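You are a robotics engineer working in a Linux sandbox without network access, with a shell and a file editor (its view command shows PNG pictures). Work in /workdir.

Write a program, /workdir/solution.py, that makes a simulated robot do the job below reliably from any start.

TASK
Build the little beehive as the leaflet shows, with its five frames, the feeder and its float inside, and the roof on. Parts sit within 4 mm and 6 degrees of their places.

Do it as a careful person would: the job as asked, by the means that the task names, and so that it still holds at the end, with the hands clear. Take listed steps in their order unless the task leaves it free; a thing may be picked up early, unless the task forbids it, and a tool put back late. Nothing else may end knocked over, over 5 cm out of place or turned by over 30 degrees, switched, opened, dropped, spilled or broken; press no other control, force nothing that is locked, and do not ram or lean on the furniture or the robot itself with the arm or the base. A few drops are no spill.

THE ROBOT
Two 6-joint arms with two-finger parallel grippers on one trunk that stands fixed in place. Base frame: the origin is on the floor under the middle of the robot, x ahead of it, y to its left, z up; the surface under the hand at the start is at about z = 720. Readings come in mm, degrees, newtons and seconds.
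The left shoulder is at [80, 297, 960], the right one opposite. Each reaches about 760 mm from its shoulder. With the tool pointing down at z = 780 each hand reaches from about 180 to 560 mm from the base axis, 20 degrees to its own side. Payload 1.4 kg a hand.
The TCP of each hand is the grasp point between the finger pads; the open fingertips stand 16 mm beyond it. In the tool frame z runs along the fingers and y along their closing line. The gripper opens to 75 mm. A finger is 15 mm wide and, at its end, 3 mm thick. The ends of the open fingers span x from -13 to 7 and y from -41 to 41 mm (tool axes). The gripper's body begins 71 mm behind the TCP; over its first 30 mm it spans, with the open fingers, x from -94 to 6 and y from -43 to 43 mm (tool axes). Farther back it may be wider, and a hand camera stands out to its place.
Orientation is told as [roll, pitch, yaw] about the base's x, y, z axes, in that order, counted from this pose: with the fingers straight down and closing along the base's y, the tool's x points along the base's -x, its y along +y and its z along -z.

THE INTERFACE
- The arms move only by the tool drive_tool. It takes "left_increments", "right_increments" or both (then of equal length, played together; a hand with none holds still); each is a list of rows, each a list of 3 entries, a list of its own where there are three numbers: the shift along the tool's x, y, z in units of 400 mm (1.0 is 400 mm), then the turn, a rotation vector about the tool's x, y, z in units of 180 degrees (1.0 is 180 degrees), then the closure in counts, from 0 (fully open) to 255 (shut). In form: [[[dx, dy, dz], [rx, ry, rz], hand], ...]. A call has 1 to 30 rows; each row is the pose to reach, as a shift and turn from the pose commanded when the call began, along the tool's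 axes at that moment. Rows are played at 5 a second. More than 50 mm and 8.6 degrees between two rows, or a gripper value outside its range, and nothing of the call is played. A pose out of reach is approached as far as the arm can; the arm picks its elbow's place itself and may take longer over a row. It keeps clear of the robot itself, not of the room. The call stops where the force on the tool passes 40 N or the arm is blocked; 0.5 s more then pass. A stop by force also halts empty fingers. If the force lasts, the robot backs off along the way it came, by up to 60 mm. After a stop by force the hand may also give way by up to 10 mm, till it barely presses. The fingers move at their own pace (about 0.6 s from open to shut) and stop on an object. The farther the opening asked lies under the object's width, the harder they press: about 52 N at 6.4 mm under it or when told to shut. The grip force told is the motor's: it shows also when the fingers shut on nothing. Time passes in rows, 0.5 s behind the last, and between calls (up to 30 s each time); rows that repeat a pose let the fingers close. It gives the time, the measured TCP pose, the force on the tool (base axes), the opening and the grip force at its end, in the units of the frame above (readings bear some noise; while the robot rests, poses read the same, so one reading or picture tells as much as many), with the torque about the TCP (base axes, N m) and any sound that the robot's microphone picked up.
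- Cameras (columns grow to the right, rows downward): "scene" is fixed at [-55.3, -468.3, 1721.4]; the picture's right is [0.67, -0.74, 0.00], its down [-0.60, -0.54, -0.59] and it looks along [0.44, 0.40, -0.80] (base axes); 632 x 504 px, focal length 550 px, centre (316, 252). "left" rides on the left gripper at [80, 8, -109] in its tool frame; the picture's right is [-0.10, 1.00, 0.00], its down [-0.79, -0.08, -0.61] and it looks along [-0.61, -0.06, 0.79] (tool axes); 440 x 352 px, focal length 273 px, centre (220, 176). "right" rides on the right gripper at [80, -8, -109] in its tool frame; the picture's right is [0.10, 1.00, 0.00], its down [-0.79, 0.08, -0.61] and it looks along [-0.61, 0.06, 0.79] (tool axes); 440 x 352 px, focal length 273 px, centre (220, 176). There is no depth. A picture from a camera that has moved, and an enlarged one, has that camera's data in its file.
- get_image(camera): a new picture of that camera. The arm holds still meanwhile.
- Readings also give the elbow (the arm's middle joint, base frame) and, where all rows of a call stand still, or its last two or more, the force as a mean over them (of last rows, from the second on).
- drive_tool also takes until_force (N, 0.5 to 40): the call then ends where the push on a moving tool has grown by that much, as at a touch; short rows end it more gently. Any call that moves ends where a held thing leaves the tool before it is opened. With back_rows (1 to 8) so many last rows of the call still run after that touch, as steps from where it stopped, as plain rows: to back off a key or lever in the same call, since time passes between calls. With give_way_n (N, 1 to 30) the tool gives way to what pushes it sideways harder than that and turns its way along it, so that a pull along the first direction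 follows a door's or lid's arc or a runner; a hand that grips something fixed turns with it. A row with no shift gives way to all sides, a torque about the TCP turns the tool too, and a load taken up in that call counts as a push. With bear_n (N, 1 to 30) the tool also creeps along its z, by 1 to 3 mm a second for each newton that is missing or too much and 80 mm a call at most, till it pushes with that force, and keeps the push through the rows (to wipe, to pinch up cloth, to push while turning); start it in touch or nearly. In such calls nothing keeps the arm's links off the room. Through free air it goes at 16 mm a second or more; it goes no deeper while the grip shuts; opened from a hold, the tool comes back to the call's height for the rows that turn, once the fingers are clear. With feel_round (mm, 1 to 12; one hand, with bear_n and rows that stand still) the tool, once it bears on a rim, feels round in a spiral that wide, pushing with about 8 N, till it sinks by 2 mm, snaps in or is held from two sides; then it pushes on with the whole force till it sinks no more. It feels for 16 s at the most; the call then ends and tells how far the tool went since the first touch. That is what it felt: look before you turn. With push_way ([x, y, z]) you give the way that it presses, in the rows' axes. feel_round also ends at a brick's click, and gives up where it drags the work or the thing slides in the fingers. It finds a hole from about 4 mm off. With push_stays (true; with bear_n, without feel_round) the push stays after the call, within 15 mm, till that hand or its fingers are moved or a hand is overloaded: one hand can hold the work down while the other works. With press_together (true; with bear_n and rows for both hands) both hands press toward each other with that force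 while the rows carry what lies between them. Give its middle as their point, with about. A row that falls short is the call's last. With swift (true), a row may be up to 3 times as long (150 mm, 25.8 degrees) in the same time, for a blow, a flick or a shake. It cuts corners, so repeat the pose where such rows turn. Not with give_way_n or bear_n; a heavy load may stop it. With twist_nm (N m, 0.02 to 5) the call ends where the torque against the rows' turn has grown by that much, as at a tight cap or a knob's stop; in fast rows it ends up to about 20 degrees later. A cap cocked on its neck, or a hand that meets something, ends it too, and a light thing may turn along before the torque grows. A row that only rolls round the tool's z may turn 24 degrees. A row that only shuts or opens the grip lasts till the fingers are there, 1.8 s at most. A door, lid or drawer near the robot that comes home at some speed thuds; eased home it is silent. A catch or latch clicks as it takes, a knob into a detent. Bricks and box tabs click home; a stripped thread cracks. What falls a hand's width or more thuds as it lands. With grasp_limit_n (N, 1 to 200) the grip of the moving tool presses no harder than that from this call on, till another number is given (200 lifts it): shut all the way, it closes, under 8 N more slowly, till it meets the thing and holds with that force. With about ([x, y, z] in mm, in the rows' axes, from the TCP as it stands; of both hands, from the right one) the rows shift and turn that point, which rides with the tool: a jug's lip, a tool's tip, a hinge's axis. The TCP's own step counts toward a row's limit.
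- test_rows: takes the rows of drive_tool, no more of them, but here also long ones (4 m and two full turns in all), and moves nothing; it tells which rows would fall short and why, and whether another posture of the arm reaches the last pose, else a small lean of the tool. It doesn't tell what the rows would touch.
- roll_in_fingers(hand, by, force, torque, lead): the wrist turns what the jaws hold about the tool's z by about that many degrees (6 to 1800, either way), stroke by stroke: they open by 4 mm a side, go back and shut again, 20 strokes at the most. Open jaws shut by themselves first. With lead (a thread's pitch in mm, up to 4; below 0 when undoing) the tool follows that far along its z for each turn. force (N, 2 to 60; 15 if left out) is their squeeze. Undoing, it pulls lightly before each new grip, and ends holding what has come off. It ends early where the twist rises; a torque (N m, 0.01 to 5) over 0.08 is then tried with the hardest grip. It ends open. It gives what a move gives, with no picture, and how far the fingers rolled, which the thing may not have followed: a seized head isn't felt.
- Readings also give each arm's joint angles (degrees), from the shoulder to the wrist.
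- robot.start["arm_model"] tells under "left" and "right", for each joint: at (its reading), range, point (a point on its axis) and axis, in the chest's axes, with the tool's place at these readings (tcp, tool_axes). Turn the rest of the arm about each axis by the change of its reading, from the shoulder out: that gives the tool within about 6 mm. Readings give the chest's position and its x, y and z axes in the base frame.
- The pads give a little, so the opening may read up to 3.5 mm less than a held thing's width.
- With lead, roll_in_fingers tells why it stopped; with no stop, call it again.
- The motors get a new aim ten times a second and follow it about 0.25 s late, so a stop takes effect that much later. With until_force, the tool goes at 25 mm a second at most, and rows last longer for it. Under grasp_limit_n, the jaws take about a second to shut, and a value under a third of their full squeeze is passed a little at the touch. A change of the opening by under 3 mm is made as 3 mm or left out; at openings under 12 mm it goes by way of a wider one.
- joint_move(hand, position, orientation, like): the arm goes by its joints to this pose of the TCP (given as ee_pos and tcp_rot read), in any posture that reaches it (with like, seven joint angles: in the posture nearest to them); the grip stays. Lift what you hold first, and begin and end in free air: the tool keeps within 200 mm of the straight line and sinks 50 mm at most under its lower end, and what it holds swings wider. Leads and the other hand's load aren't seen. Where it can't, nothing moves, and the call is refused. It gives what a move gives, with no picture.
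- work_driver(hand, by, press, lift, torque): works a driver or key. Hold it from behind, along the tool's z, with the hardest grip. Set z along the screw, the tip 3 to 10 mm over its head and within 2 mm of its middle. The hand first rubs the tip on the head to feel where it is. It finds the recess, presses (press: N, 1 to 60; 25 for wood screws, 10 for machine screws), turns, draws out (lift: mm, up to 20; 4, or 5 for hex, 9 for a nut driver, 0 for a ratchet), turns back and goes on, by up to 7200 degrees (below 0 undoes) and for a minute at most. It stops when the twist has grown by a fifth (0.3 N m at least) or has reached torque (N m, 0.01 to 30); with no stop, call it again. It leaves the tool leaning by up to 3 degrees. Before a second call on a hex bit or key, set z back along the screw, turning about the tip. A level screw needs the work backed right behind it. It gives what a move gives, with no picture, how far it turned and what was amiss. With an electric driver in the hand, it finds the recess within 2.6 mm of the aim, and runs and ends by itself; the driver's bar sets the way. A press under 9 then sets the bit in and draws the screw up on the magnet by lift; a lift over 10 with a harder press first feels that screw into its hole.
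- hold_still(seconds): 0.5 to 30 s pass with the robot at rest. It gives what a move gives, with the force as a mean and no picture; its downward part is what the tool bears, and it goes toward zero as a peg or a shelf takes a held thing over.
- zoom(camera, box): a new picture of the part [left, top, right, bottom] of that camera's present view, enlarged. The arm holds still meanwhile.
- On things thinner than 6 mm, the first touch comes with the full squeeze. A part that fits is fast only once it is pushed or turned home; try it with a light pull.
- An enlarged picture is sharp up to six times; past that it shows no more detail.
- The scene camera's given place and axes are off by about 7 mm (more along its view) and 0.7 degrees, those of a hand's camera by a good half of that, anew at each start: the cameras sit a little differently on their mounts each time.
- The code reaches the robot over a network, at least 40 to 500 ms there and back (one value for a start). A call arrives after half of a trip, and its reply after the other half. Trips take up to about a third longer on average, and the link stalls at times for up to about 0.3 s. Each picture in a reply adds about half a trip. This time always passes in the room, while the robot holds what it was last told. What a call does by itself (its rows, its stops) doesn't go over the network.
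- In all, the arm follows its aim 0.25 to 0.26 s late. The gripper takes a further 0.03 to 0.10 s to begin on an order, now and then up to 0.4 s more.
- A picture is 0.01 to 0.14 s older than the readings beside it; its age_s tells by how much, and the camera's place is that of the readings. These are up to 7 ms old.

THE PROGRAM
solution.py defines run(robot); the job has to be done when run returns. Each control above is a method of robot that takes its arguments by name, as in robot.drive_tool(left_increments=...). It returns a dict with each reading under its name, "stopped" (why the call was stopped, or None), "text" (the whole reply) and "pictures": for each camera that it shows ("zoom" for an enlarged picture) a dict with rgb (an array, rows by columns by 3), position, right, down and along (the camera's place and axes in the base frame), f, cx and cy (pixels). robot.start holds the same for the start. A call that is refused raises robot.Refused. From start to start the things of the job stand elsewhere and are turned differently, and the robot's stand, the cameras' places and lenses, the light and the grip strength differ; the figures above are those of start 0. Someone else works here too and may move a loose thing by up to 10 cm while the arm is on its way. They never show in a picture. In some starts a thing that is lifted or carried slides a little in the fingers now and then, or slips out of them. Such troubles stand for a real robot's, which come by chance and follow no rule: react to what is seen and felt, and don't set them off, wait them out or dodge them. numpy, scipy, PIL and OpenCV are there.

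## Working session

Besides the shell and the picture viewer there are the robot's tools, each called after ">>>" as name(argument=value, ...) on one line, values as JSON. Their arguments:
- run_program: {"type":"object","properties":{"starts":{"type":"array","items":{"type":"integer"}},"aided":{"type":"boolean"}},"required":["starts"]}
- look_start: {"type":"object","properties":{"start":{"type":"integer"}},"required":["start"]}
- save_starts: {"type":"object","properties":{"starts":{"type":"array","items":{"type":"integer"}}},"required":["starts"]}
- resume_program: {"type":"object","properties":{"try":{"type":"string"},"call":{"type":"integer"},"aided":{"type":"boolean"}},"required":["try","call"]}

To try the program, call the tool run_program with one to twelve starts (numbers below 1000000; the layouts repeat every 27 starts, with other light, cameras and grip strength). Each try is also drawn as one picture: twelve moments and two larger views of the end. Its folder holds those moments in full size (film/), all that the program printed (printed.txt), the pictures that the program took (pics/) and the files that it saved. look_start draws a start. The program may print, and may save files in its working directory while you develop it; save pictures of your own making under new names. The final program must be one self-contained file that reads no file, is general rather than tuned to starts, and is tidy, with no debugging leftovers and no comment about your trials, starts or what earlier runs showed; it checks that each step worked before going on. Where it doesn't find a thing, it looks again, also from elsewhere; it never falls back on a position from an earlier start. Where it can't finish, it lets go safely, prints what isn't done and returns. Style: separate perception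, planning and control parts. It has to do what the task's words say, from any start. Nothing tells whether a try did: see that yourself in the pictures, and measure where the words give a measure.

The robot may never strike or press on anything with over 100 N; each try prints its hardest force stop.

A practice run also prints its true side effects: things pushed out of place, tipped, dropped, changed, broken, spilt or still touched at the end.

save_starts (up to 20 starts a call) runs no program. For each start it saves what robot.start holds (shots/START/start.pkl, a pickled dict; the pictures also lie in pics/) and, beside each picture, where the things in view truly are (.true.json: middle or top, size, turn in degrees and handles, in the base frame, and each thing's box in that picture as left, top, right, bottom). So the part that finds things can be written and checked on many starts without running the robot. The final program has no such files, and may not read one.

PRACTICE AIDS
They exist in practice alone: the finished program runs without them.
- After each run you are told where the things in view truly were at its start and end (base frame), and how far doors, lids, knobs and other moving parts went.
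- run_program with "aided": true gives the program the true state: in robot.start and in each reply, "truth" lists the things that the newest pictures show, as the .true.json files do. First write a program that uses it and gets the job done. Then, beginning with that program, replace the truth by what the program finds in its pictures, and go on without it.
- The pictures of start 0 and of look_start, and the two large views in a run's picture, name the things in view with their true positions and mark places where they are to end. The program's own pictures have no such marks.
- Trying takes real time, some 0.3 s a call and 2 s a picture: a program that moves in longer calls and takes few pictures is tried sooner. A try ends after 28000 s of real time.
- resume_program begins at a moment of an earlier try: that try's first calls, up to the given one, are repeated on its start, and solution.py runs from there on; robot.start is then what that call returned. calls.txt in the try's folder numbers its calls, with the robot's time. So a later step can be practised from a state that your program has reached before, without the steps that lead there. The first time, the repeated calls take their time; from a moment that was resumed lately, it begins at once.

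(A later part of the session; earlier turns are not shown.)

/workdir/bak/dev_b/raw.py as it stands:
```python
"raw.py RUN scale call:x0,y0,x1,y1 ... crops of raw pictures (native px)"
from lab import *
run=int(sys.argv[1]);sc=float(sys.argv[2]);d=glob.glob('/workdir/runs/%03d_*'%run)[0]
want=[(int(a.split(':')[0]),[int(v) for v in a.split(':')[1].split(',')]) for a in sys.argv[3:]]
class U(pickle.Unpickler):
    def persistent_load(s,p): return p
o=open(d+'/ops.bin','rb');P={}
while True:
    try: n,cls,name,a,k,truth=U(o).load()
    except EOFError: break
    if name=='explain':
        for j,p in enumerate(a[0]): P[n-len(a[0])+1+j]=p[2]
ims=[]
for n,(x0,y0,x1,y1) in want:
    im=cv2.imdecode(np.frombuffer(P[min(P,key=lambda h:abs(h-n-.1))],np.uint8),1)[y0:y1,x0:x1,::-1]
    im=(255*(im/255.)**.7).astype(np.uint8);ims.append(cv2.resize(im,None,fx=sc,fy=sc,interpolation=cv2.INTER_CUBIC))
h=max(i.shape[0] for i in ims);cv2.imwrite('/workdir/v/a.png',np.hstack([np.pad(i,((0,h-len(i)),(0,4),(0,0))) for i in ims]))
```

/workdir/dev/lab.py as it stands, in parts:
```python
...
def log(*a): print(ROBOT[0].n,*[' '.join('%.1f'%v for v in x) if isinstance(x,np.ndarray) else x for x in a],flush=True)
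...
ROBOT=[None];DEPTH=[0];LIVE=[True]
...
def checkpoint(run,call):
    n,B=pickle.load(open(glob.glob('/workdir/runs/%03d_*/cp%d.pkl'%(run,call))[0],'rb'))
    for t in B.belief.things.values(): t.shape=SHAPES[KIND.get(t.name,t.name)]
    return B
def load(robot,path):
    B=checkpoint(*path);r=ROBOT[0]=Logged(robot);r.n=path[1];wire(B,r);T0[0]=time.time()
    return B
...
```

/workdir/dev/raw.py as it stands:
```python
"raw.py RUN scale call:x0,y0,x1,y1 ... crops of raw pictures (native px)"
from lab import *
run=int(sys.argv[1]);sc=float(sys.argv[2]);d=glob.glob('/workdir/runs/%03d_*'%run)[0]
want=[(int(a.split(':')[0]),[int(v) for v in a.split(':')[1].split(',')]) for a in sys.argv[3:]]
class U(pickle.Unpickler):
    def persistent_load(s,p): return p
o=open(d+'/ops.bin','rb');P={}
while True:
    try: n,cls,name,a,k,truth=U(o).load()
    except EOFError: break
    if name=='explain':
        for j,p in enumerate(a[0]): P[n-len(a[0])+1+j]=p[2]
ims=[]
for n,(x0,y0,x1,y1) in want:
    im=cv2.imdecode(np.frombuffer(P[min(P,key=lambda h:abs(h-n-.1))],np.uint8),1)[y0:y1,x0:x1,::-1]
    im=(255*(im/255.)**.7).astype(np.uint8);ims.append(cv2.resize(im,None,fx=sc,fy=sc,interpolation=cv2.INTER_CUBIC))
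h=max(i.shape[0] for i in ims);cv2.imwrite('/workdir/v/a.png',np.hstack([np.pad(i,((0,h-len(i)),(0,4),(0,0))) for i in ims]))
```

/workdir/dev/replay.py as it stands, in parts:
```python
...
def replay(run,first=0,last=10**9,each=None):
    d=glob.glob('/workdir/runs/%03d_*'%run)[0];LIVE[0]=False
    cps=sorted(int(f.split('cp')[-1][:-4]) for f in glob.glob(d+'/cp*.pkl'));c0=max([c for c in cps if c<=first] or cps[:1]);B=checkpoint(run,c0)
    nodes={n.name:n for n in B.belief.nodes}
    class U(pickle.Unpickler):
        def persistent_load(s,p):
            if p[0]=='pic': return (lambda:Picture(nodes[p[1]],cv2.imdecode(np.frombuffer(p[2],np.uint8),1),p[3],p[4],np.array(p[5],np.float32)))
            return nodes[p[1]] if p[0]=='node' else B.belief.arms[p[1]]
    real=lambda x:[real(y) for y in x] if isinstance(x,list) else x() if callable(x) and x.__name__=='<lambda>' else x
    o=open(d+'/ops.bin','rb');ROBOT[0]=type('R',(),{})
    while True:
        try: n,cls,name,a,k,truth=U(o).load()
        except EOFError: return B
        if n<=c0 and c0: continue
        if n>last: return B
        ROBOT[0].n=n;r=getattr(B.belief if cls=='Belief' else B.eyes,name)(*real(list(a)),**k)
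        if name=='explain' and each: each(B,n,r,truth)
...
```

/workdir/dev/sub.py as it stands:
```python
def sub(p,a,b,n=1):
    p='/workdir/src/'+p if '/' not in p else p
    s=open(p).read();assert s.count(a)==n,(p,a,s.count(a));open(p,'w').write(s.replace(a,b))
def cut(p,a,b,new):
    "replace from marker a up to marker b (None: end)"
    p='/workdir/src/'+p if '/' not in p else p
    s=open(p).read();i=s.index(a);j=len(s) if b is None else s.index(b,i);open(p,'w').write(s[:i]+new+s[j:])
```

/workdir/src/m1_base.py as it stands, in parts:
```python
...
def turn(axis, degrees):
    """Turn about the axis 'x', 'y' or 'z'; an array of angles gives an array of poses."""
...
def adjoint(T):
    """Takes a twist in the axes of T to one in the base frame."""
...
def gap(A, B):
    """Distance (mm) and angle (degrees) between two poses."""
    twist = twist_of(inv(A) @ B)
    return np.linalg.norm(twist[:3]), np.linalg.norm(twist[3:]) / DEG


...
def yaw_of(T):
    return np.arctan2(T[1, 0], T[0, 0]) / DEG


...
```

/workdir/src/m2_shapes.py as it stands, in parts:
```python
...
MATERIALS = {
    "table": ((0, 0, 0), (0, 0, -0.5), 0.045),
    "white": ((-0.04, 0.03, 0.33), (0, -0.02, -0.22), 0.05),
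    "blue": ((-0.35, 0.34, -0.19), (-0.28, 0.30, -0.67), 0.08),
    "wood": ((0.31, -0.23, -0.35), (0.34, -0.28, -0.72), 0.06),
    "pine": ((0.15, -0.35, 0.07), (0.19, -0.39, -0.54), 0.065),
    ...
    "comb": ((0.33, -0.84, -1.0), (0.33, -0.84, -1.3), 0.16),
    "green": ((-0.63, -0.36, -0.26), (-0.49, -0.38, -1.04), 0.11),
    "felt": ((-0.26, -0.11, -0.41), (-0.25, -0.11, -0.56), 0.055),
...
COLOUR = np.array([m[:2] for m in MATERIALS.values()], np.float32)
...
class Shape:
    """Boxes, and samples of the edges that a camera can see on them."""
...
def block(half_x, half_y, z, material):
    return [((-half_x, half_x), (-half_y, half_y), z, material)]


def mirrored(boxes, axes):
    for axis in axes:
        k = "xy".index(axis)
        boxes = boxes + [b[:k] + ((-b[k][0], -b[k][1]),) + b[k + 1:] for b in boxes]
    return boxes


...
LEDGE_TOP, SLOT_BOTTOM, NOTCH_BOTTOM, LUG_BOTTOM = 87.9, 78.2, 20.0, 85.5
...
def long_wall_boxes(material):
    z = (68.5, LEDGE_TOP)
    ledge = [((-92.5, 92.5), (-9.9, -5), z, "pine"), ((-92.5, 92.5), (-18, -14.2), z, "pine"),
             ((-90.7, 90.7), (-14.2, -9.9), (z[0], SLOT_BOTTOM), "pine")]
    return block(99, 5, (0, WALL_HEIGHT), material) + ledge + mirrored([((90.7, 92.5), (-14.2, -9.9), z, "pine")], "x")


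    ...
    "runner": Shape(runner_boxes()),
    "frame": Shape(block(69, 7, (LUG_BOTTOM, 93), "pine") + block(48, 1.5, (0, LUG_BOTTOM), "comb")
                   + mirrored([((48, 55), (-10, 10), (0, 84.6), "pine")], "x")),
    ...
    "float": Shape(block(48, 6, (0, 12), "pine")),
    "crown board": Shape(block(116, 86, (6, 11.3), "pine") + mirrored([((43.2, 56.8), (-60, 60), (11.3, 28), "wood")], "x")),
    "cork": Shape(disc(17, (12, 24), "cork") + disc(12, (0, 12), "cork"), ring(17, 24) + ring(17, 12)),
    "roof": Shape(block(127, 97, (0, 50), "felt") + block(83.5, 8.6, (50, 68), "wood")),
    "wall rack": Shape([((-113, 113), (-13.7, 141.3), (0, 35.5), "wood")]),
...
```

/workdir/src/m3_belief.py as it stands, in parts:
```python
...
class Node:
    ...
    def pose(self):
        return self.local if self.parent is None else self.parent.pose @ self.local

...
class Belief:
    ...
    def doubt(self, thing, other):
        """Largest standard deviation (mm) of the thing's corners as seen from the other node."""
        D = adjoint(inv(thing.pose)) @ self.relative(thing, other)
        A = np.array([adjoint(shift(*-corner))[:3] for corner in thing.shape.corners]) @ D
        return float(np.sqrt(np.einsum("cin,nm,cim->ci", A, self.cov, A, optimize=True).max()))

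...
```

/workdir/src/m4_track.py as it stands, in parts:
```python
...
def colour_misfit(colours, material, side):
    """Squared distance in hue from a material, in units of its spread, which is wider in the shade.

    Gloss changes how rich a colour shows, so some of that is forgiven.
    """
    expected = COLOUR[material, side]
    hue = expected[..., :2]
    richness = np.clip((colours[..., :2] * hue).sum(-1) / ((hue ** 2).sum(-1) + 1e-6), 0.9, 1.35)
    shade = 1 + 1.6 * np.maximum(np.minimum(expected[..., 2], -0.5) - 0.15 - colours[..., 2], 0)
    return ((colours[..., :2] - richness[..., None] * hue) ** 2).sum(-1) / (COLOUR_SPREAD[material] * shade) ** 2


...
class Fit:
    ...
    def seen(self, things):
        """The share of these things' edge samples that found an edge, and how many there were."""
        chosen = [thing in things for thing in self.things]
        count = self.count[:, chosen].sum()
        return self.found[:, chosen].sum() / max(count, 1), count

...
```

```bash
cd /workdir/dev; OMP_NUM_THREADS=1 python3 geo.py 21:0:464 2>&1 | cut -c1-130; python3 - <<'E'
import numpy as np,sys
sys.path.insert(0,'/workdir/src')
from m2_shapes import *
np.set_printoptions(precision=2,suppress=True,linewidth=170)
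c=np.load('/tmp/col.npy')
for m,name in enumerate(MATERIALS):
    for s in (0,1):
        x=c[(c[:,0]==m)&(c[:,1]==s),2:]
        if len(x)>50:
            hue=COLOUR[m,s,:2];r=x[:,:2]@hue/(hue@hue+1e-6);perp=x[:,:2]@np.array([-hue[1],hue[0]])/(np.linalg.norm(hue)+1e-6)
            print(name,s,len(x),'rich',np.percentile(r,[3,15,50,85,97]),'perp',np.percentile(perp,[5,50,95]),'br',np.percentile(x[:,2],[5,50,95]),COLOUR[m,s,2])
E
```

```text
back wall    [ -0.  -17.8  68.6] x n 1047/52 m 0.77 d [-0.   0.5 -0.7] sd [1.5 0.1 0.1]
crown board  [  0.  -85.9  11.2] x n 141/10 m 0.78 d [-0.  -0.3 -1. ] sd [1.5 0.1 0.5]
crown board  [-115.9    0.     6.1] y n 154/8 m 0.76 d [ 0.1  0.  -0.6] sd [0.3 1.5 0.4]
crown board  [-115.9    0.    11.2] y n 153/8 m 0.89 d [-0.7 -0.   0.3] sd [0.3 1.5 0.4]
crown board  [-56.8   0.   11.3] y n 103/8 m 0.92 d [-0.2 -0.   0.5] sd [0.4 1.5 0.4]
end wall     [68.9 -4.9 57.5] z n 94/25 m 0.83 d [ 0.5  0.6 -0. ] sd [0.1 0.2 1.5]
feeder       [-54.8  10.9  46.5] z n 54/10 m 0.68 d [ 0.9  0.1 -0. ] sd [0.5 0.1 1.5]
feeder       [54.8 10.9 46.5] z n 88/16 m 0.65 d [-0.9  0.2  0. ] sd [0.4 0.3 1.5]
feeder       [52. -8. 48.] z n 45/16 m 0.62 d [0.5 0.1 0. ] sd [0.4 0.2 1.5]
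feeder       [68.9  0.  92.9] y n 59/28 m 0.65 d [ 0.4 -0.  -0.5] sd [0.4 1.5 0.2]
floor        [  69.8 -106.1   14.6] y n 79/20 m 0.86 d [ 0.2 -0.  -0.5] sd [0.1 1.5 0.2]
floor        [101.5  76.8 129.5] y n 42/23 m 0.85 d [-0.5  0.   0.1] sd [0.1 1.5 0.1]
floor        [116.9  86.9  72.2] z n 140/9 m 0.85 d [-0.4  0.5 -0. ] sd [0.2 0.2 1.5]
floor        [95.6 81.9 72.2] z n 63/14 m 0.69 d [-0.4 -0.5 -0. ] sd [0.3 0.2 1.5]
floor        [ 98.1  65.6 129.5] x n 42/30 m 0.49 d [ 0.  -0.9  0.4] sd [1.5 0.4 0.2]
floor        [ 95.6 -65.6  72.2] z n 60/13 m 0.89 d [-0.4 -0.6 -0. ] sd [0.3 0.4 1.5]
frame        [ 0.  -1.3  0.2] x n 111/11 m 0.11 d [ 0.   2.7 -2.6] sd [1.5 0.8 1.1]
frame        [48.   1.5 42.8] z n 539/98 m 0.63 d [ 0.5 -0.3  0. ] sd [0.1 0.1 1.5]
frame        [48.2 -9.9 42.3] z n 186/50 m 0.72 d [ 1.4 -0.   0. ] sd [0.3 0.1 1.5]
frame        [54.8 -9.9 42.3] z n 199/45 m 0.83 d [ 0.6  0.6 -0. ] sd [0.3 0.1 1.5]
frame rack   [   0.  -220.2   17.2] x n 85/15 m 0.79 d [0.  0.1 0.7] sd [1.5 0.1 0.4]
front wall   [-98.9  -4.9  57.5] z n 73/10 m 0.75 d [ 0.7 -0.3 -0. ] sd [0.4 0.2 1.5]
front wall   [-0.  -9.9 78.2] x n 71/4 m 0.76 d [-0.  -1.   0.3] sd [1.5 0.5 1.4]
roof         [ -0.  -96.9  49.9] x n 271/26 m 0.82 d [-0.  -0.7 -0.7] sd [1.5 0.4 0.2]
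roof         [126.9  -0.   49.9] y n 224/22 m 0.87 d [ 0.2 -0.  -0.7] sd [0.2 1.5 0.2]
roof         [ 0.  -8.5 67.9] x n 179/22 m 0.81 d [ 0. -0.  1.] sd [1.5 0.3 0.2]
runner       [-89.9   1.8  25. ] z n 73/35 m 0.70 d [-0.5 -0.1  0. ] sd [0.1 0.2 1.5]
runner       [-83.   -1.8  25. ] z n 69/34 m 0.74 d [-0.   0.5 -0. ] sd [0.1 0.2 1.5]
runner       [-37.1  -1.8  25. ] z n 42/33 m 0.65 d [ 0.5 -0.4  0. ] sd [0.1 0.1 1.5]
runner       [23.   0.  29.9] y n 43/39 m 0.83 d [-0.5 -0.   0.1] sd [0.2 1.5 0.2]
wall rack    [-112.8  -13.6   17.8] z n 42/10 m 0.79 d [ 0.6 -0.1  0. ] sd [0.3 0.2 1.5]
white 0 5191 rich [0.5  0.82 1.31 2.31 2.84] perp [-0.02 -0.    0.02] br [-0.01  0.36  0.47] 0.33
white 1 35274 rich [-0.61  0.33  1.71  4.16  5.38] perp [-0.02  0.02  0.07] br [-0.87 -0.23  0.23] -0.22
blue 0 5711 rich [0.83 0.9  0.97 1.02 1.06] perp [-0.03 -0.01  0.01] br [-0.35 -0.13  0.06] -0.19
blue 1 34889 rich [0.83 1.12 1.18 1.21 1.23] perp [-0.02  0.01  0.03] br [-1.04 -0.42 -0.23] -0.67
wood 0 48699 rich [0.76 0.88 1.02 1.14 1.36] perp [-0.06 -0.01  0.05] br [-1.45 -0.5  -0.08] -0.35
wood 1 14892 rich [0.78 0.92 1.04 1.13 1.23] perp [-0.05 -0.    0.05] br [-1.59 -0.94 -0.42] -0.72
pine 0 10485 rich [0.67 0.84 0.98 1.1  1.18] perp [-0.04 -0.01  0.03] br [-0.67 -0.07  0.17] 0.07
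pine 1 11134 rich [0.83 0.91 1.02 1.13 1.26] perp [-0.02  0.    0.04] br [-1.35 -0.55 -0.21] -0.54
cork 0 1560 rich [0.87 0.92 0.99 1.03 1.08] perp [-0.01  0.    0.02] br [-0.19 -0.05  0.05] 0.0
cork 1 160 rich [0.71 0.93 1.01 1.1  1.15] perp [-0.02  0.01  0.04] br [-1.27 -0.87 -0.65] -0.55
comb 1 6366 rich [0.47 0.68 1.01 1.16 1.27] perp [-0.18 -0.07  0.06] br [-1.57 -1.12 -0.43] -1.3
green 0 184 rich [0.54 0.59 0.78 0.91 0.97] perp [-0.1  -0.03  0.01] br [-0.43 -0.31 -0.1 ] -0.26
green 1 2820 rich [0.33 0.78 1.09 1.17 1.25] perp [-0.12 -0.05  0.17] br [-1.68 -0.83 -0.49] -1.04
felt 0 2016 rich [0.82 0.91 0.98 1.05 1.09] perp [-0.02  0.    0.02] br [-0.74 -0.53 -0.27] -0.41
felt 1 914 rich [0.75 0.86 0.96 1.04 1.1 ] perp [-0.03 -0.    0.04] br [-1.4  -0.95 -0.51] -0.56
red 0 1000 rich [0.73 0.81 0.93 0.99 1.04] perp [-0.01  0.04  0.07] br [-1.11 -0.45 -0.27] -0.25
red 1 546 rich [0.88 0.99 1.11 1.16 1.19] perp [-0.07 -0.03  0.06] br [-1.57 -0.77 -0.61] -0.65
steel 0 167 rich [0.59 0.9  1.22 1.63 1.87] perp [-0.01  0.01  0.03] br [-0.41 -0.02  0.2 ] 0.1
steel 1 1753 rich [-0.27 -0.01  0.66  1.96  2.93] perp [-0.09 -0.02  0.03] br [-1.08 -0.66 -0.4 ] -0.7
```

```bash
cd /workdir/dev; OMP_NUM_THREADS=1 python3 raw.py 21 2.2 292:120,40,400,300 425:180,120,440,350
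```

```text
(no output)
```

View /workdir/v/a.png

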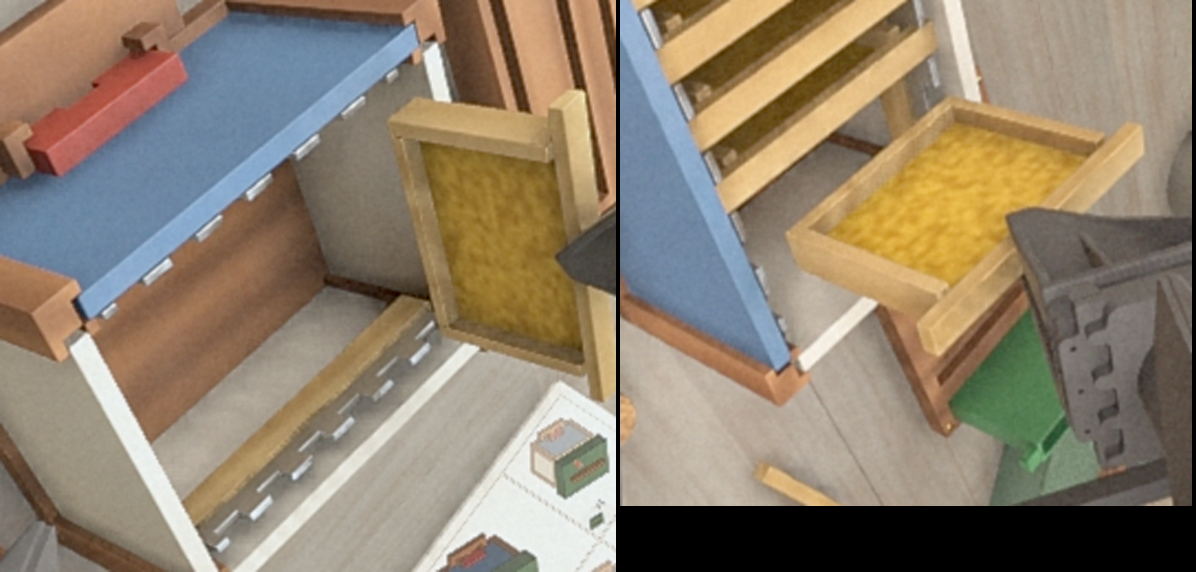

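```bash
cd /workdir/dev; python3 - <<'E'
from sub import *
cut('m2_shapes.py','    "frame": Shape(','    "float"','''    "frame": Shape(block(69, 7, (LUG_BOTTOM, 93), "pine") + block(49, 1.5, (6, LUG_BOTTOM), "comb") + block(49, 7, (0, 6), "pine")
                   + mirrored([((49, 55), (-10, 10), (0, 84.6), "pine")], "x")),
    "feeder": Shape(block(52, 8, (0, 3), "green") + mirrored([((-54.3, 54.3), (8, 11), (0, 92.8), "green")], "y")
                    + mirrored([((52, 54.3), (-8, 8), (0, 92.8), "green"), ((54.3, 69), (-7, 7), (LUG_BOTTOM, 92.8), "green")], "x")),
''')
sub('m2_shapes.py','z = (68.5, LEDGE_TOP)','z = (67.9, LEDGE_TOP)')
sub('m2_shapes.py','block(127, 97, (0, 50), "felt") + block(83.5, 8.6, (50, 68), "wood")','block(127, 97, (0, 49.3), "felt") + block(83.5, 8.6, (49.3, 68.5), "wood")')
sub('m2_shapes.py','(6, 11.3), "pine") + mirrored([((43.2, 56.8), (-60, 60), (11.3, 28)','(5.6, 11), "pine") + mirrored([((43.2, 56.8), (-60, 60), (11, 28)')
sub('m2_shapes.py','"green": ((-0.63, -0.36, -0.26)','"green": ((-0.52, -0.30, -0.26)')
sub('m4_track.py','0.9, 1.35)','0.8, 1.35)')
E
OMP_NUM_THREADS=1 python3 geo.py 21:0:464 frame feeder roof "crown board" cork float 2>&1 | cut -c1-130 & OMP_NUM_THREADS=1 python3 replay.py 21 0 464 2>&1 | tail -12; wait
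```

```text
405 frame 4 right -0.2 0.3 0.2 0.87/59 hive 0.86/1385
408 frame 4 right 0.0 0.8 -0.5 0.84/52 hive 0.86/1333
425 frame 5 right 0.3 -0.8 -0.6 0.78/255 hive 0.85/1639
428 frame 5 right 0.4 -0.3 -0.8 0.77/252 hive 0.85/1650
431 frame 5 right 0.8 -0.5 -0.1 0.83/105 hive 0.85/1771
434 frame 5 right 0.0 -0.3 -0.5 0.80/106 hive 0.84/1747
437 frame 5 right -0.1 0.3 0.3 0.87/60 hive 0.86/1583
440 frame 5 right 0.3 -0.3 -0.7 0.88/53 hive 0.85/1537
457 feeder right -1.0 0.3 0.1 0.76/260 hive 0.85/1668
460 feeder right -1.2 -0.0 0.5 0.76/256 hive 0.85/1633
463 feeder right -0.6 0.5 0.3 0.77/256 hive 0.85/1632
58 rms [2.18 1.2  2.11] max [7.82 4.08 8.98]
292 moved frame 1 0.55/277 -> 0.76/265
321 moved frame 2 0.54/277 -> 0.79/262
350 moved frame 3 0.62/251 -> 0.79/258
crown board  [  0.  -85.9  10.8] x n 135/10 m 0.78 d [ 0.  -0.2 -0.9] sd [1.5 0.1 0.5]
crown board  [ 0.  85.9 10.8] x n 75/6 m 0.89 d [ 0.   0.3 -0.5] sd [1.5 0.5 0.9]
crown board  [-115.9    0.     5.8] y n 128/8 m 0.78 d [ 0.  -0.  -0.5] sd [0.3 1.5 0.4]
crown board  [-115.9    0.    10.8] y n 129/8 m 0.89 d [-0.8 -0.   0.3] sd [0.3 1.5 0.4]
crown board  [43.3  0.  27.8] y n 74/9 m 0.91 d [ 0.2  0.  -0.5] sd [0.5 1.5 0.4]
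crown board  [-56.8   0.   11. ] y n 82/7 m 0.92 d [-0.1  0.   0.6] sd [0.4 1.5 0.4]
feeder       [-54.2  10.9  46.4] z n 54/11 m 0.71 d [-0.5 -0.1  0. ] sd [0.3 0.1 1.5]
feeder       [-54.2 -10.9  46.4] z n 158/20 m 0.56 d [-0.7 -0.3  0. ] sd [0.2 0.1 1.5]
feeder       [61.6  6.8 92.6] x n 50/30 m 0.65 d [0.  0.2 0.5] sd [1.5 0.3 0.2]
frame        [-68.9   0.   85.6] y n 130/79 m 0.73 d [-0.   0.  -0.5] sd [0.2 1.5 0.1]
frame        [-68.8  -6.8  89.2] z n 90/55 m 0.75 d [-0.7  0.2  0. ] sd [0.1 0.1 1.5]
frame        [ 0.  -1.5  6. ] x n 135/10 m 0.64 d [-0.   0.4  0.5] sd [1.5 0.7 1. ]
frame        [ 0.  -6.9  0.2] x n 131/10 m 0.62 d [-0.   1.3 -2.8] sd [1.5 0.7 1. ]
frame        [ 0.  -6.9  5.9] x n 141/11 m 0.62 d [ 0.  -1.  -0.5] sd [1.5 0.7 1. ]
frame        [0.  6.9 5.9] x n 56/4 m 0.40 d [-0.  -0.1 -1.4] sd [1.5 0.3 0.5]
frame        [49.1 -0.  84.5] y n 92/89 m 0.81 d [-0.7 -0.   0.2] sd [0.2 1.5 0.1]
frame        [49.2 -9.9 42.3] z n 197/51 m 0.72 d [ 1.2 -0.   0. ] sd [0.4 0.1 1.5]
frame        [54.8 -9.9 42.3] z n 186/47 m 0.84 d [0.9 0.6 0. ] sd [0.3 0.1 1.5]
frame        [-49.1  -0.   84.5] y n 118/92 m 0.73 d [ 0.5 -0.  -0.2] sd [0.1 1.5 0.1]
roof         [126.9  -0.   49.1] y n 251/25 m 0.61 d [ 1.1 -0.  -0.1] sd [0.2 1.5 0.2]
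roof         [ 0.  -8.5 68.4] x n 178/21 m 0.88 d [0.  0.1 0.5] sd [1.5 0.3 0.2]
roof         [ 0.   8.6 49.3] x n 154/18 m 0.93 d [-0.  -0.5 -0.5] sd [1.5 0.4 0.2]
roof         [ 0.   8.5 68.4] x n 179/19 m 0.84 d [-0.  -0.4 -1.1] sd [1.5 0.3 0.2]
```

```bash
cd /workdir/dev; OMP_NUM_THREADS=1 python3 replay.py 21 274 304 ov 2>&1 | tail -12; python3 - <<'E'
import cv2,numpy as np
ims=[cv2.imread(f'/tmp/ov/{n:04d}.jpg') for n in (288,291,292)]
cv2.imwrite('/workdir/v/a.png',np.hstack([ims[0][:,150:510],ims[1][:,150:510],cv2.resize(ims[2][130:394,360:660],None,fx=2,fy=2,interpolation=cv2.INTER_CUBIC)]))
E
```

```text
292 frame 1 left -0.5 0.5 0.1 0.78/254 hive 0.83/1276
295 frame 1 left -0.8 0.8 -0.5 0.79/254 hive 0.83/1298
298 frame 1 left -0.3 0.6 -0.1 0.74/168 hive 0.83/1426
301 frame 1 left -0.3 1.2 0.2 0.76/118 hive 0.82/1353
304 frame 1 left -0.8 1.1 0.2 0.74/108 hive 0.85/1305
5 rms [0.6  0.9  0.26] max [0.84 1.24 0.49]
```

View /workdir/v/a.png

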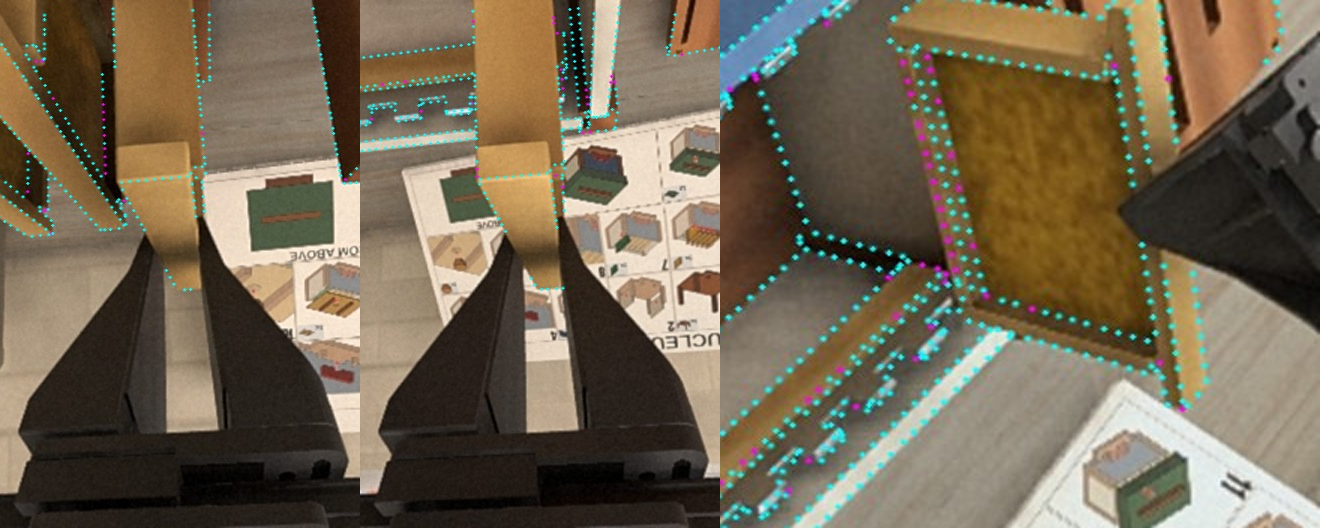

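```bash
cd /workdir/dev; rm -f /tmp/looks.txt; OMP_NUM_THREADS=1 python3 replay.py 21 0 304 ov 2>&1 | tail -9; grep -E '^(27[5-9]|28.|29[0-2]) ' /tmp/looks.txt | cut -c1-250; python3 - <<'E'
import cv2,numpy as np
ims=[cv2.imread(f'/tmp/ov/{n:04d}.jpg') for n in (285,288,291,292)]
cv2.imwrite('/workdir/v/a.png',np.hstack([ims[0][:,150:510],ims[1][:,150:510],ims[2][:,150:510],cv2.resize(ims[3][130:394,360:660],None,fx=2,fy=2,interpolation=cv2.INTER_CUBIC)]))
E
```

```text
267 runner 2 left 2.1 -1.4 0.5 0.59/111 hive 0.84/1129
270 runner 2 left 2.7 -1.3 0.4 0.65/100 hive 0.84/1120
292 moved frame 1 0.55/277 -> 0.76/265
292 frame 1 left -0.1 0.8 0.4 0.76/265 hive 0.83/1298
295 frame 1 left -0.5 1.0 -0.3 0.78/259 hive 0.83/1300
298 frame 1 left 0.2 0.7 0.1 0.75/165 hive 0.83/1441
301 frame 1 left -0.4 1.4 0.5 0.77/126 hive 0.83/1375
304 frame 1 left -1.2 1.2 0.6 0.79/111 hive 0.84/1318
29 rms [3.   1.57 2.93] max [7.82 4.08 8.98]
278 left camera 273 back wall:0.65/28 end wall 1:0.38/35 frame rack:0.87/11 frame 1:0.80/81 frame 2:0.78/163 frame 3:0.86/126 frame 4:0.87/67 frame 5:0.70/30 floor:0.33/87
281 left camera 273 end wall 1:0.87/8 frame rack:0.91/18 frame 1:0.77/96 frame 2:0.71/152 frame 3:0.89/119 frame 4:0.86/55 frame 5:0.70/16 floor:0.53/97
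283 left camera 273 end wall 1:0.72/8 frame rack:0.90/19 frame 1:0.80/98 frame 2:0.73/149 frame 3:0.89/118 frame 4:0.84/52 frame 5:0.70/16 floor:0.63/100
285 left camera 273 end wall 1:0.71/8 frame rack:0.90/18 frame 1:0.82/96 frame 2:0.75/155 frame 3:0.89/122 frame 4:0.85/52 frame 5:0.71/15 floor:0.69/101
288 left camera 273 back wall:0.80/20 end wall 1:0.85/31 frame rack:0.78/13 frame 1:0.43/97 frame 2:0.78/107 frame 3:0.89/125 frame 4:0.88/62 frame 5:0.74/30 floor:0.83/95
291 left camera 273 wall rack:0.87/25 back wall:0.83/168 end wall 1:0.90/10 end wall 2:0.87/31 runner rack:0.78/23 runner 1:0.78/101 frame 1:0.76/85 frame 2:0.85/35 frame 3:0.78/13 floor:0.75/115
292 right camera 546 wall rack:0.85/39 back wall:0.81/175 front wall:0.85/100 end wall 1:0.90/80 end wall 2:0.82/24 runner 1:0.87/85 runner 2:0.77/59 frame rack:0.22/10 frame 1:0.77/180 floor:0.85/296 entrance block:0.90/54 cork:0.85/15
```

View /workdir/v/a.png

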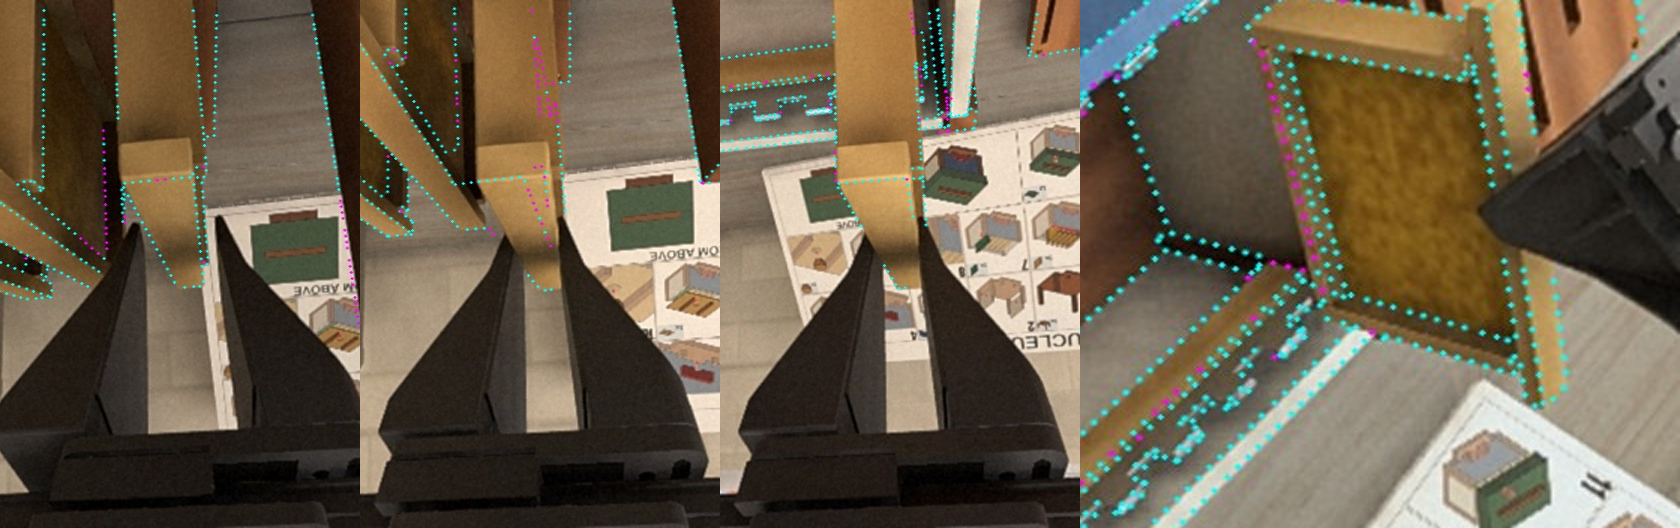

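```bash
cd /workdir/dev; OMP_NUM_THREADS=1 python3 replay.py 21 0 280 2>&1 | head -30; cut -c1-220 /tmp/looks.txt | sed -n '1,34p'
```

```text
103 end wall 1 left -1.2 -0.2 -0.0 0.87/181 hive 0.88/299
106 end wall 1 left -1.0 0.3 0.4 0.87/179 hive 0.88/290
109 end wall 1 left -0.9 -0.5 0.3 0.87/171 hive 0.88/295
112 end wall 1 left 0.5 0.3 -0.8 0.83/61 hive 0.88/290
129 end wall 2 left -2.1 0.6 -0.4 0.87/158 hive 0.88/510
132 end wall 2 left -1.8 0.3 0.2 0.83/170 hive 0.88/504
135 end wall 2 left -2.1 0.7 -0.2 0.83/166 hive 0.88/518
138 end wall 2 left -1.1 0.8 -0.6 0.91/94 hive 0.88/547
155 back wall left -1.3 -0.4 -0.2 0.81/340 hive 0.87/557
158 back wall left -0.7 -0.4 0.1 0.82/339 hive 0.85/559
161 back wall left -1.0 -0.7 -0.1 0.83/337 hive 0.86/586
164 back wall left 0.3 -0.2 0.2 0.87/219 hive 0.86/586
181 front wall left 1.4 0.5 -0.0 0.72/321 hive 0.87/1017
184 front wall left 1.2 0.9 -0.7 0.73/320 hive 0.87/1028
187 front wall left 0.3 0.5 0.2 0.74/312 hive 0.87/1031
190 front wall left 0.4 0.1 -0.5 0.70/270 hive 0.86/888
235 runner 1 left 7.3 -2.6 -6.7 0.71/166 hive 0.80/1268
238 runner 1 left 7.0 -3.3 -6.7 0.71/124 hive 0.79/1226
241 runner 1 left 7.7 -3.8 -8.6 0.65/119 hive 0.78/1185
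244 runner 1 left 7.8 -4.1 -9.0 0.61/100 hive 0.77/1193
261 runner 2 left 1.1 -2.4 -0.3 0.64/131 hive 0.81/1249
264 runner 2 left 0.4 -2.1 0.6 0.67/107 hive 0.84/1121
267 runner 2 left 2.1 -1.4 0.5 0.59/111 hive 0.84/1129
270 runner 2 left 2.7 -1.3 0.4 0.65/100 hive 0.84/1120
24 rms [3.29 1.66 3.22] max [7.82 4.08 8.98]
3 scene camera 507 
5 left camera 273 wall rack:0.88/35 back wall:0.80/100 front wall:0.85/144 end wall 1:0.88/59 end wall 2:0.91/58 floor:0.90/87
7 right camera 273 frame rack:0.89/40 frame 1:0.86/49 frame 2:0.82/94 frame 3:0.76/105 frame 4:0.82/94 frame 5:0.75/73 feeder:0.76/96
9 left camera 273 frame rack:0.85/25 frame 1:0.65/53 frame 2:0.69/35 frame 3:0.55/11 floor:0.84/243
12 scene camera 507 wall rack:0.72/32 back wall:0.79/100 front wall:0.50/83 end wall 1:0.82/22 end wall 2:0.83/28 frame rack:0.86/20 frame 1:0.85/48 frame 2:0.85/49 frame 3:0.82/47 frame 4:0.86/47 frame 5:0.83/51 feeder:
14 left camera 273 wall rack:0.47/26 end wall 2:0.78/30 crown board:0.90/260
16 left camera 273 wall rack:0.73/40 back wall:0.81/185 front wall:0.89/146 floor:0.87/112
18 left camera 273 wall rack:0.90/43 back wall:0.81/227 front wall:0.84/179 end wall 1:0.88/52 end wall 2:0.92/59 runner rack:0.90/75 runner 1:0.86/72 runner 2:0.87/76 floor:0.90/217
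20 right camera 273 frame rack:0.85/35 frame 2:0.50/6 frame 3:0.54/37 frame 4:0.68/43 frame 5:0.61/41 feeder:0.77/38
22 right camera 273 frame rack:0.91/19 feeder:0.84/84 roof:0.87/203
25 scene camera 507 wall rack:0.68/31 back wall:0.79/100 front wall:0.52/82 end wall 1:0.82/22 end wall 2:0.84/28 runner rack:0.84/13 runner 1:0.81/27 runner 2:0.70/39 frame rack:0.86/17 frame 1:0.84/48 frame 2:0.84/49 f
27 left camera 273 wall rack:0.90/42 back wall:0.74/48 front wall:0.76/60 end wall 1:0.88/33 end wall 2:0.91/44 runner rack:0.87/61 runner 1:0.85/61 runner 2:0.84/58 floor:0.91/46 crown board:0.84/112
29 left camera 273 wall rack:0.77/42 back wall:0.79/185 front wall:0.88/131 runner rack:0.89/62 runner 1:0.90/52 runner 2:0.89/55 floor:0.87/111
31 right camera 273 frame rack:0.86/35 frame 2:0.83/6 frame 3:0.76/41 frame 4:0.69/46 frame 5:0.66/43 feeder:0.77/40 roof:0.90/130
33 left camera 273 wall rack:0.90/49 end wall 1:0.81/34 end wall 2:0.84/47 crown board:0.89/240
35 right camera 273 roof:0.83/65
37 left camera 273 frame rack:0.91/24 frame 1:0.82/85 frame 2:0.84/73 frame 3:0.90/54 frame 4:0.84/51 frame 5:0.90/42 feeder:0.82/27 floor:0.84/89 roof:0.85/47
39 left camera 273 frame rack:0.92/30 frame 1:0.88/43 frame 2:0.89/61 frame 3:0.88/57 frame 4:0.88/53 frame 5:0.90/50 feeder:0.86/24 floor:0.88/115 float:0.91/35 cork:0.85/28
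41 left camera 273 frame rack:0.90/21 frame 3:0.90/12 frame 4:0.92/27 frame 5:0.90/34 feeder:0.84/14 floor:0.88/88 roof:0.94/8 float:0.91/34 cork:0.91/24
44 left camera 273 wall rack:0.92/23 back wall:0.86/121 front wall:0.78/37 runner rack:0.93/14 runner 1:0.87/41 runner 2:0.75/51 floor:0.87/211
46 left camera 273 wall rack:0.91/59 back wall:0.85/73 front wall:0.87/80 end wall 1:0.87/61 end wall 2:0.84/44 runner rack:0.88/16 runner 1:0.73/24 runner 2:0.84/11 frame rack:0.68/13 frame 1:0.87/35 frame 2:0.91/20 fra
48 left camera 273 frame rack:0.89/13 frame 1:0.87/45 frame 2:0.90/35 frame 3:0.86/31 frame 4:0.81/27 frame 5:0.73/30 feeder:0.84/16 floor:0.88/229 roof:0.90/36 float:0.89/26 cork:0.92/6
51 right camera 273 wall rack:0.81/33 back wall:0.81/97 front wall:0.84/32 end wall 1:0.87/27 end wall 2:0.82/26 runner rack:0.84/31 runner 1:0.72/53 runner 2:0.61/51 frame 1:0.82/71 frame 2:0.84/34 floor:0.84/257 crown 
54 right camera 273 frame rack:0.85/63 frame 1:0.72/113 frame 2:0.77/96 frame 3:0.85/92 frame 4:0.87/85 frame 5:0.87/76 feeder:0.84/42 floor:0.87/127 roof:0.89/66
56 right camera 273 wall rack:0.85/10 back wall:0.88/57 front wall:0.73/11 runner rack:0.91/10 runner 1:0.83/22 runner 2:0.84/14 frame rack:0.93/25 frame 1:0.83/43 frame 2:0.90/37 frame 3:0.88/39 frame 4:0.92/9 floor:0.8
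59 right camera 273 frame rack:0.93/24 frame 1:0.91/9 floor:0.90/131 float:0.84/64 cork:0.87/47
62 right camera 273 frame rack:0.92/11 floor:0.92/55 float:0.89/64 cork:0.91/42
64 right camera 273 frame rack:0.91/11 floor:0.91/62 float:0.87/64 cork:0.91/41
67 right camera 273 frame rack:0.93/22 floor:0.90/107 float:0.88/49 cork:0.88/53
69 right camera 273 wall rack:0.73/8 back wall:0.67/18 runner rack:0.91/9 runner 1:0.63/7 runner 2:0.81/18 frame rack:0.91/34 floor:0.91/33 float:0.90/48 cork:0.87/9
73 right camera 273 back wall:0.71/19 runner rack:0.92/9 runner 2:0.79/21 frame rack:0.92/34 frame 1:0.66/7 floor:0.92/33 float:0.87/62 cork:0.85/16
77 left camera 273 frame rack:0.89/47 frame 1:0.85/108 frame 2:0.89/67 frame 3:0.92/52 frame 4:0.92/52 frame 5:0.87/53 feeder:0.80/36 floor:0.86/147 roof:0.84/57 float:0.90/28
80 left camera 273 frame rack:0.91/47 frame 1:0.82/79 frame 2:0.93/48 frame 3:0.92/50 frame 4:0.92/51 frame 5:0.92/51 feeder:0.74/36 floor:0.89/168 roof:0.25/10 float:0.90/29
88 left camera 273 wall rack:0.81/42 back wall:0.84/93 front wall:0.74/33 end wall 1:0.89/26 end wall 2:0.68/25 runner rack:0.88/59 runner 1:0.90/94 runner 2:0.85/86 floor:0.89/142
```

```bash
cd /workdir/dev; python3 - <<'E'
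from sub import *
sub('/workdir/dev/replay.py',"        ROBOT[0].n=n;r=","""        if name in('observe','seat') and gap(a[0].pose,a[1].pose@a[2])[1]>90:
            F=np.eye(len(B.belief.cov));F[a[0].index,a[0].index]=adjoint(turn('z',180));B.belief.cov=F@B.belief.cov@F.T;a[0].local=a[0].local@turn('z',180)
        ROBOT[0].n=n;r=""")
sub('m2_shapes.py','block(49, 7, (0, 6), "pine")','block(49, 7, (-0.5, 5), "pine")')
sub('m2_shapes.py','block(49, 1.5, (6, LUG_BOTTOM)','block(49, 1.5, (5, LUG_BOTTOM)')
sub('m2_shapes.py','((49, 55), (-10, 10), (0, 84.6)','((49, 55), (-10, 10), (-0.5, 84.6)')
E
OMP_NUM_THREADS=1 python3 geo.py 21:0:464 frame feeder roof "crown board" cork float 2>&1 | cut -c1-130 & OMP_NUM_THREADS=1 python3 replay.py 21 0 464 2>&1 | tail -4; wait
```

```text
457 feeder right -1.0 0.2 0.1 0.75/259 hive 0.85/1676
460 feeder right -1.2 -0.1 0.4 0.76/256 hive 0.85/1636
463 feeder right -0.6 0.4 0.3 0.76/256 hive 0.85/1632
58 rms [2.1  1.13 2.08] max [7.84 3.75 8.83]
292 moved frame 1 0.55/278 -> 0.76/270
321 moved frame 2 0.57/274 -> 0.76/254
crown board  [  0.  -85.9  10.8] x n 135/11 m 0.77 d [-0.  -0.2 -0.9] sd [1.5 0.1 0.5]
crown board  [-115.9    0.     5.8] y n 128/8 m 0.78 d [-0.   0.  -0.5] sd [0.3 1.5 0.4]
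crown board  [-115.9    0.    10.8] y n 129/8 m 0.89 d [-0.8 -0.   0.4] sd [0.3 1.5 0.4]
crown board  [-56.8   0.   11. ] y n 84/7 m 0.92 d [-0.2 -0.   0.6] sd [0.4 1.5 0.4]
feeder       [-54.2 -10.9  46.4] z n 157/19 m 0.55 d [-0.6 -0.3 -0. ] sd [0.2 0.1 1.5]
frame        [-68.9   0.   85.6] y n 125/74 m 0.74 d [-0.  -0.  -0.5] sd [0.2 1.5 0.1]
frame        [-68.8  -6.8  89.2] z n 91/50 m 0.74 d [-0.5 -0.   0. ] sd [0.1 0.1 1.5]
frame        [ 0.  -1.5  5. ] x n 131/10 m 0.29 d [-0.   1.4  0.2] sd [1.5 0.7 1. ]
frame        [ 0.  -6.9 -0.4] x n 124/10 m 0.68 d [-0.   1.7 -2.7] sd [1.5 0.7 1. ]
frame        [ 0.  -6.9  4.9] x n 130/10 m 0.77 d [-0.  -0.6 -0.2] sd [1.5 0.7 1. ]
frame        [0.  6.9 4.9] x n 55/4 m 0.48 d [-0.   0.2 -0.7] sd [1.5 0.3 0.5]
frame        [49.1 -0.  84.5] y n 96/94 m 0.84 d [-0.9 -0.   0.3] sd [0.2 1.5 0.1]
frame        [49.2 -9.9 42. ] z n 197/50 m 0.73 d [1.3 0.  0. ] sd [0.4 0.1 1.5]
frame        [-49.1  -0.   84.5] y n 124/90 m 0.73 d [ 0.5 -0.  -0.2] sd [0.1 1.5 0.1]
roof         [126.9  -0.   49.1] y n 250/24 m 0.63 d [ 0.8 -0.  -0. ] sd [0.2 1.5 0.2]
roof         [ 0.  -8.5 68.4] x n 169/18 m 0.90 d [-0.   0.1  0.6] sd [1.5 0.3 0.2]
roof         [ 0.   8.6 49.3] x n 157/18 m 0.92 d [ 0.  -0.6 -0.5] sd [1.5 0.3 0.2]
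roof         [ 0.   8.5 68.4] x n 172/18 m 0.84 d [-0.  -0.4 -1.1] sd [1.5 0.3 0.2]
```

```bash
cd /workdir/dev; rm -f /tmp/looks.txt; cat > /tmp/t.py <<'E'
import sys;sys.path.insert(0,'/workdir/dev')
from replay import *
os.chdir('/tmp')
def each(B,n,s,truth):
    t=B.belief.things['entrance block']
    if not t.lost and s.seen([t])[1]: log('block',t.pose[:3,3],'%.0f'%yaw_of(t.pose),'%.2f/%d'%s.seen([t]),'doubt %.1f'%B.belief.doubt(t,B.floor))
replay(21,0,222,each=each)
print(checkpoint(21,56).belief.things['entrance block'].pose)
E
OMP_NUM_THREADS=1 python3 /tmp/t.py
```

```text
222 block 268.3 31.8 735.0 -87 0.75/102 doubt 0.2
[[  0.88  -0.47   0.   321.62]
 [  0.47   0.88   0.   473.01]
 [ -0.    -0.     1.   720.02]
 [  0.     0.     0.     1.  ]]
```

```bash
cd /workdir/dev; cat t5.py t11.py par.sh; OMP_NUM_THREADS=1 python3 geo.py 21:56:464 frame feeder roof "crown board" cork float 2>&1 | cut -c1-130 & OMP_NUM_THREADS=1 python3 replay.py 21 56 464 2>&1 | tail -1; wait
```

```text
from dbg import *
from m5_search import *
import time
for st in eval(sys.argv[1]):
    d=pickle.load(open(f'/workdir/shots/{st}/start.pkl','rb'));b=Belief(d);e=Eyes(type('R',(),dict(start=d)),b);L=true_layout(st);out=[];t=time.time()
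    for cam in ('scene','left','right'):
        pic=e.picture_from(cam,d['pictures'][cam])
        if cam!='scene': f=e.fit(pic);out.append('|%s %.2f/%d'%(cam,*f.seen(b.known())));f.settle()
        for n in LOOKS:
            k=[n in g for g in STAGES].index(True)
            if b.things[n].lost and not any(b.things[m].lost for g in STAGES[:k] for m in g) and e.find(pic,b.things[n]):
                x=twist_of(inv(L[n])@b.things[n].pose) if n in L else np.zeros(6)
                a=x[5]/DEG;a=a if n=='floor' else 0 if n=='cork' else (a+90)%180-90
                if np.hypot(*x[:2])>(25 if cam=='scene' else 50) or abs(a)>8: out.append('!!%s(%.0f,%.0f)'%(n,np.hypot(*x[:2]),a))
    print(st,'%.0fs'%(time.time()-t),*out,'MISSING',[n for n in LOOKS if b.things[n].lost])
from dbg import *
from m5_search import *
import m5_search
def probe(e,pic,thing,L):
    b=e.belief;material,yaws=LOOKS[thing.name];family=b.family(thing);group=[(m.shape,inv(thing.pose)@m.pose) for m in family]
    s=Search(pic,group,[(o.shape,o.pose) for o in b.known()]+b.robot_shapes());G=[g for spot in s.seeds(MATERIAL[material],within_work,4) for g in s.best_near(spot,yaws)];out=[]
    for score,share,pose in sorted(G,key=lambda g:-g[0])[:2]:
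        cov=b.cov.copy();f=e._try_pose(pic,thing,pose);sup=f.seen(family);f.undo();b.cov=cov;thing.lost=True
        out.append('[%s d%.0f sc%.2f sh%.2f sup%.2f/%d]'%(pose[:2,3].round(),gap(pose,L[thing.name])[0] if thing.name in L else -1,score,share,*sup))
    return out
for st,names in ((1,('wall rack','float')),(3,('wall rack','float')),(4,('float',)),(6,('wall rack',)),(9,('wall rack','frame rack','runner rack')),(10,('wall rack','runner rack')),(5,('floor',)),(11,('floor',)),(13,('roof',)),(2,('crown board','frame rack'))):
    d=pickle.load(open(f'/workdir/shots/{st}/start.pkl','rb'));b=Belief(d);e=Eyes(type('R',(),dict(start=d)),b);L=true_layout(st);pic=e.picture_from('scene',d['pictures']['scene'])
    for n in LOOKS:
        if n in names: print(st,n,*probe(e,pic,b.things[n],L))
        if n!='float': e.find(pic,b.things[n])
export OMP_NUM_THREADS=1 OPENBLAS_NUM_THREADS=1
timeout 550 python3 $1 "list($2)[::2]" > /tmp/a.txt 2>&1 &
timeout 550 python3 $1 "list($2)[1::2]" > /tmp/b.txt 2>&1; wait; cat /tmp/a.txt /tmp/b.txt
62 rms [0.87 0.53 0.59] max [2.18 1.17 1.68]
crown board  [-115.9    0.     5.8] y n 73/5 m 0.75 d [ 0.2 -0.  -0.6] sd [1.  1.5 0.9]
frame        [ 0.  -1.5  5. ] x n 134/10 m 0.27 d [-0.   1.3  0.7] sd [1.5 0.7 1. ]
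frame        [ 0.  -6.9 -0.4] x n 124/10 m 0.70 d [ 0.   1.3 -2.2] sd [1.5 0.7 1. ]
frame        [ 0.  -6.9  4.9] x n 134/10 m 0.76 d [ 0.  -1.4  0.6] sd [1.5 0.7 1. ]
frame        [49.1 -0.  84.5] y n 76/74 m 0.83 d [-0.9  0.   0.3] sd [0.3 1.5 0.1]
frame        [49.2 -9.9 42. ] z n 169/41 m 0.73 d [ 0.8 -0.1 -0. ] sd [0.4 0.1 1.5]
frame        [49.2  9.9 42. ] z n 287/56 m 0.81 d [-0.5  0.2 -0. ] sd [0.2 0.1 1.5]
frame        [54.8  9.9 42. ] z n 358/63 m 0.80 d [ 0.5 -0.4  0. ] sd [0.2 0.1 1.5]
frame        [-49.1  -0.   84.5] y n 96/67 m 0.52 d [ 0.9 -0.   0. ] sd [0.2 1.5 0.1]
frame        [-49.2   9.9  42. ] z n 581/61 m 0.84 d [ 0.6 -0.2  0. ] sd [0.1 0.1 1.5]
roof         [ 0.  -8.5 68.4] x n 100/13 m 0.83 d [-0.   0.1  0.6] sd [1.5 1.2 0.4]
roof         [ 0.   8.5 68.4] x n 100/11 m 0.84 d [-0.  -0.6 -1. ] sd [1.5 1.1 0.4]
```

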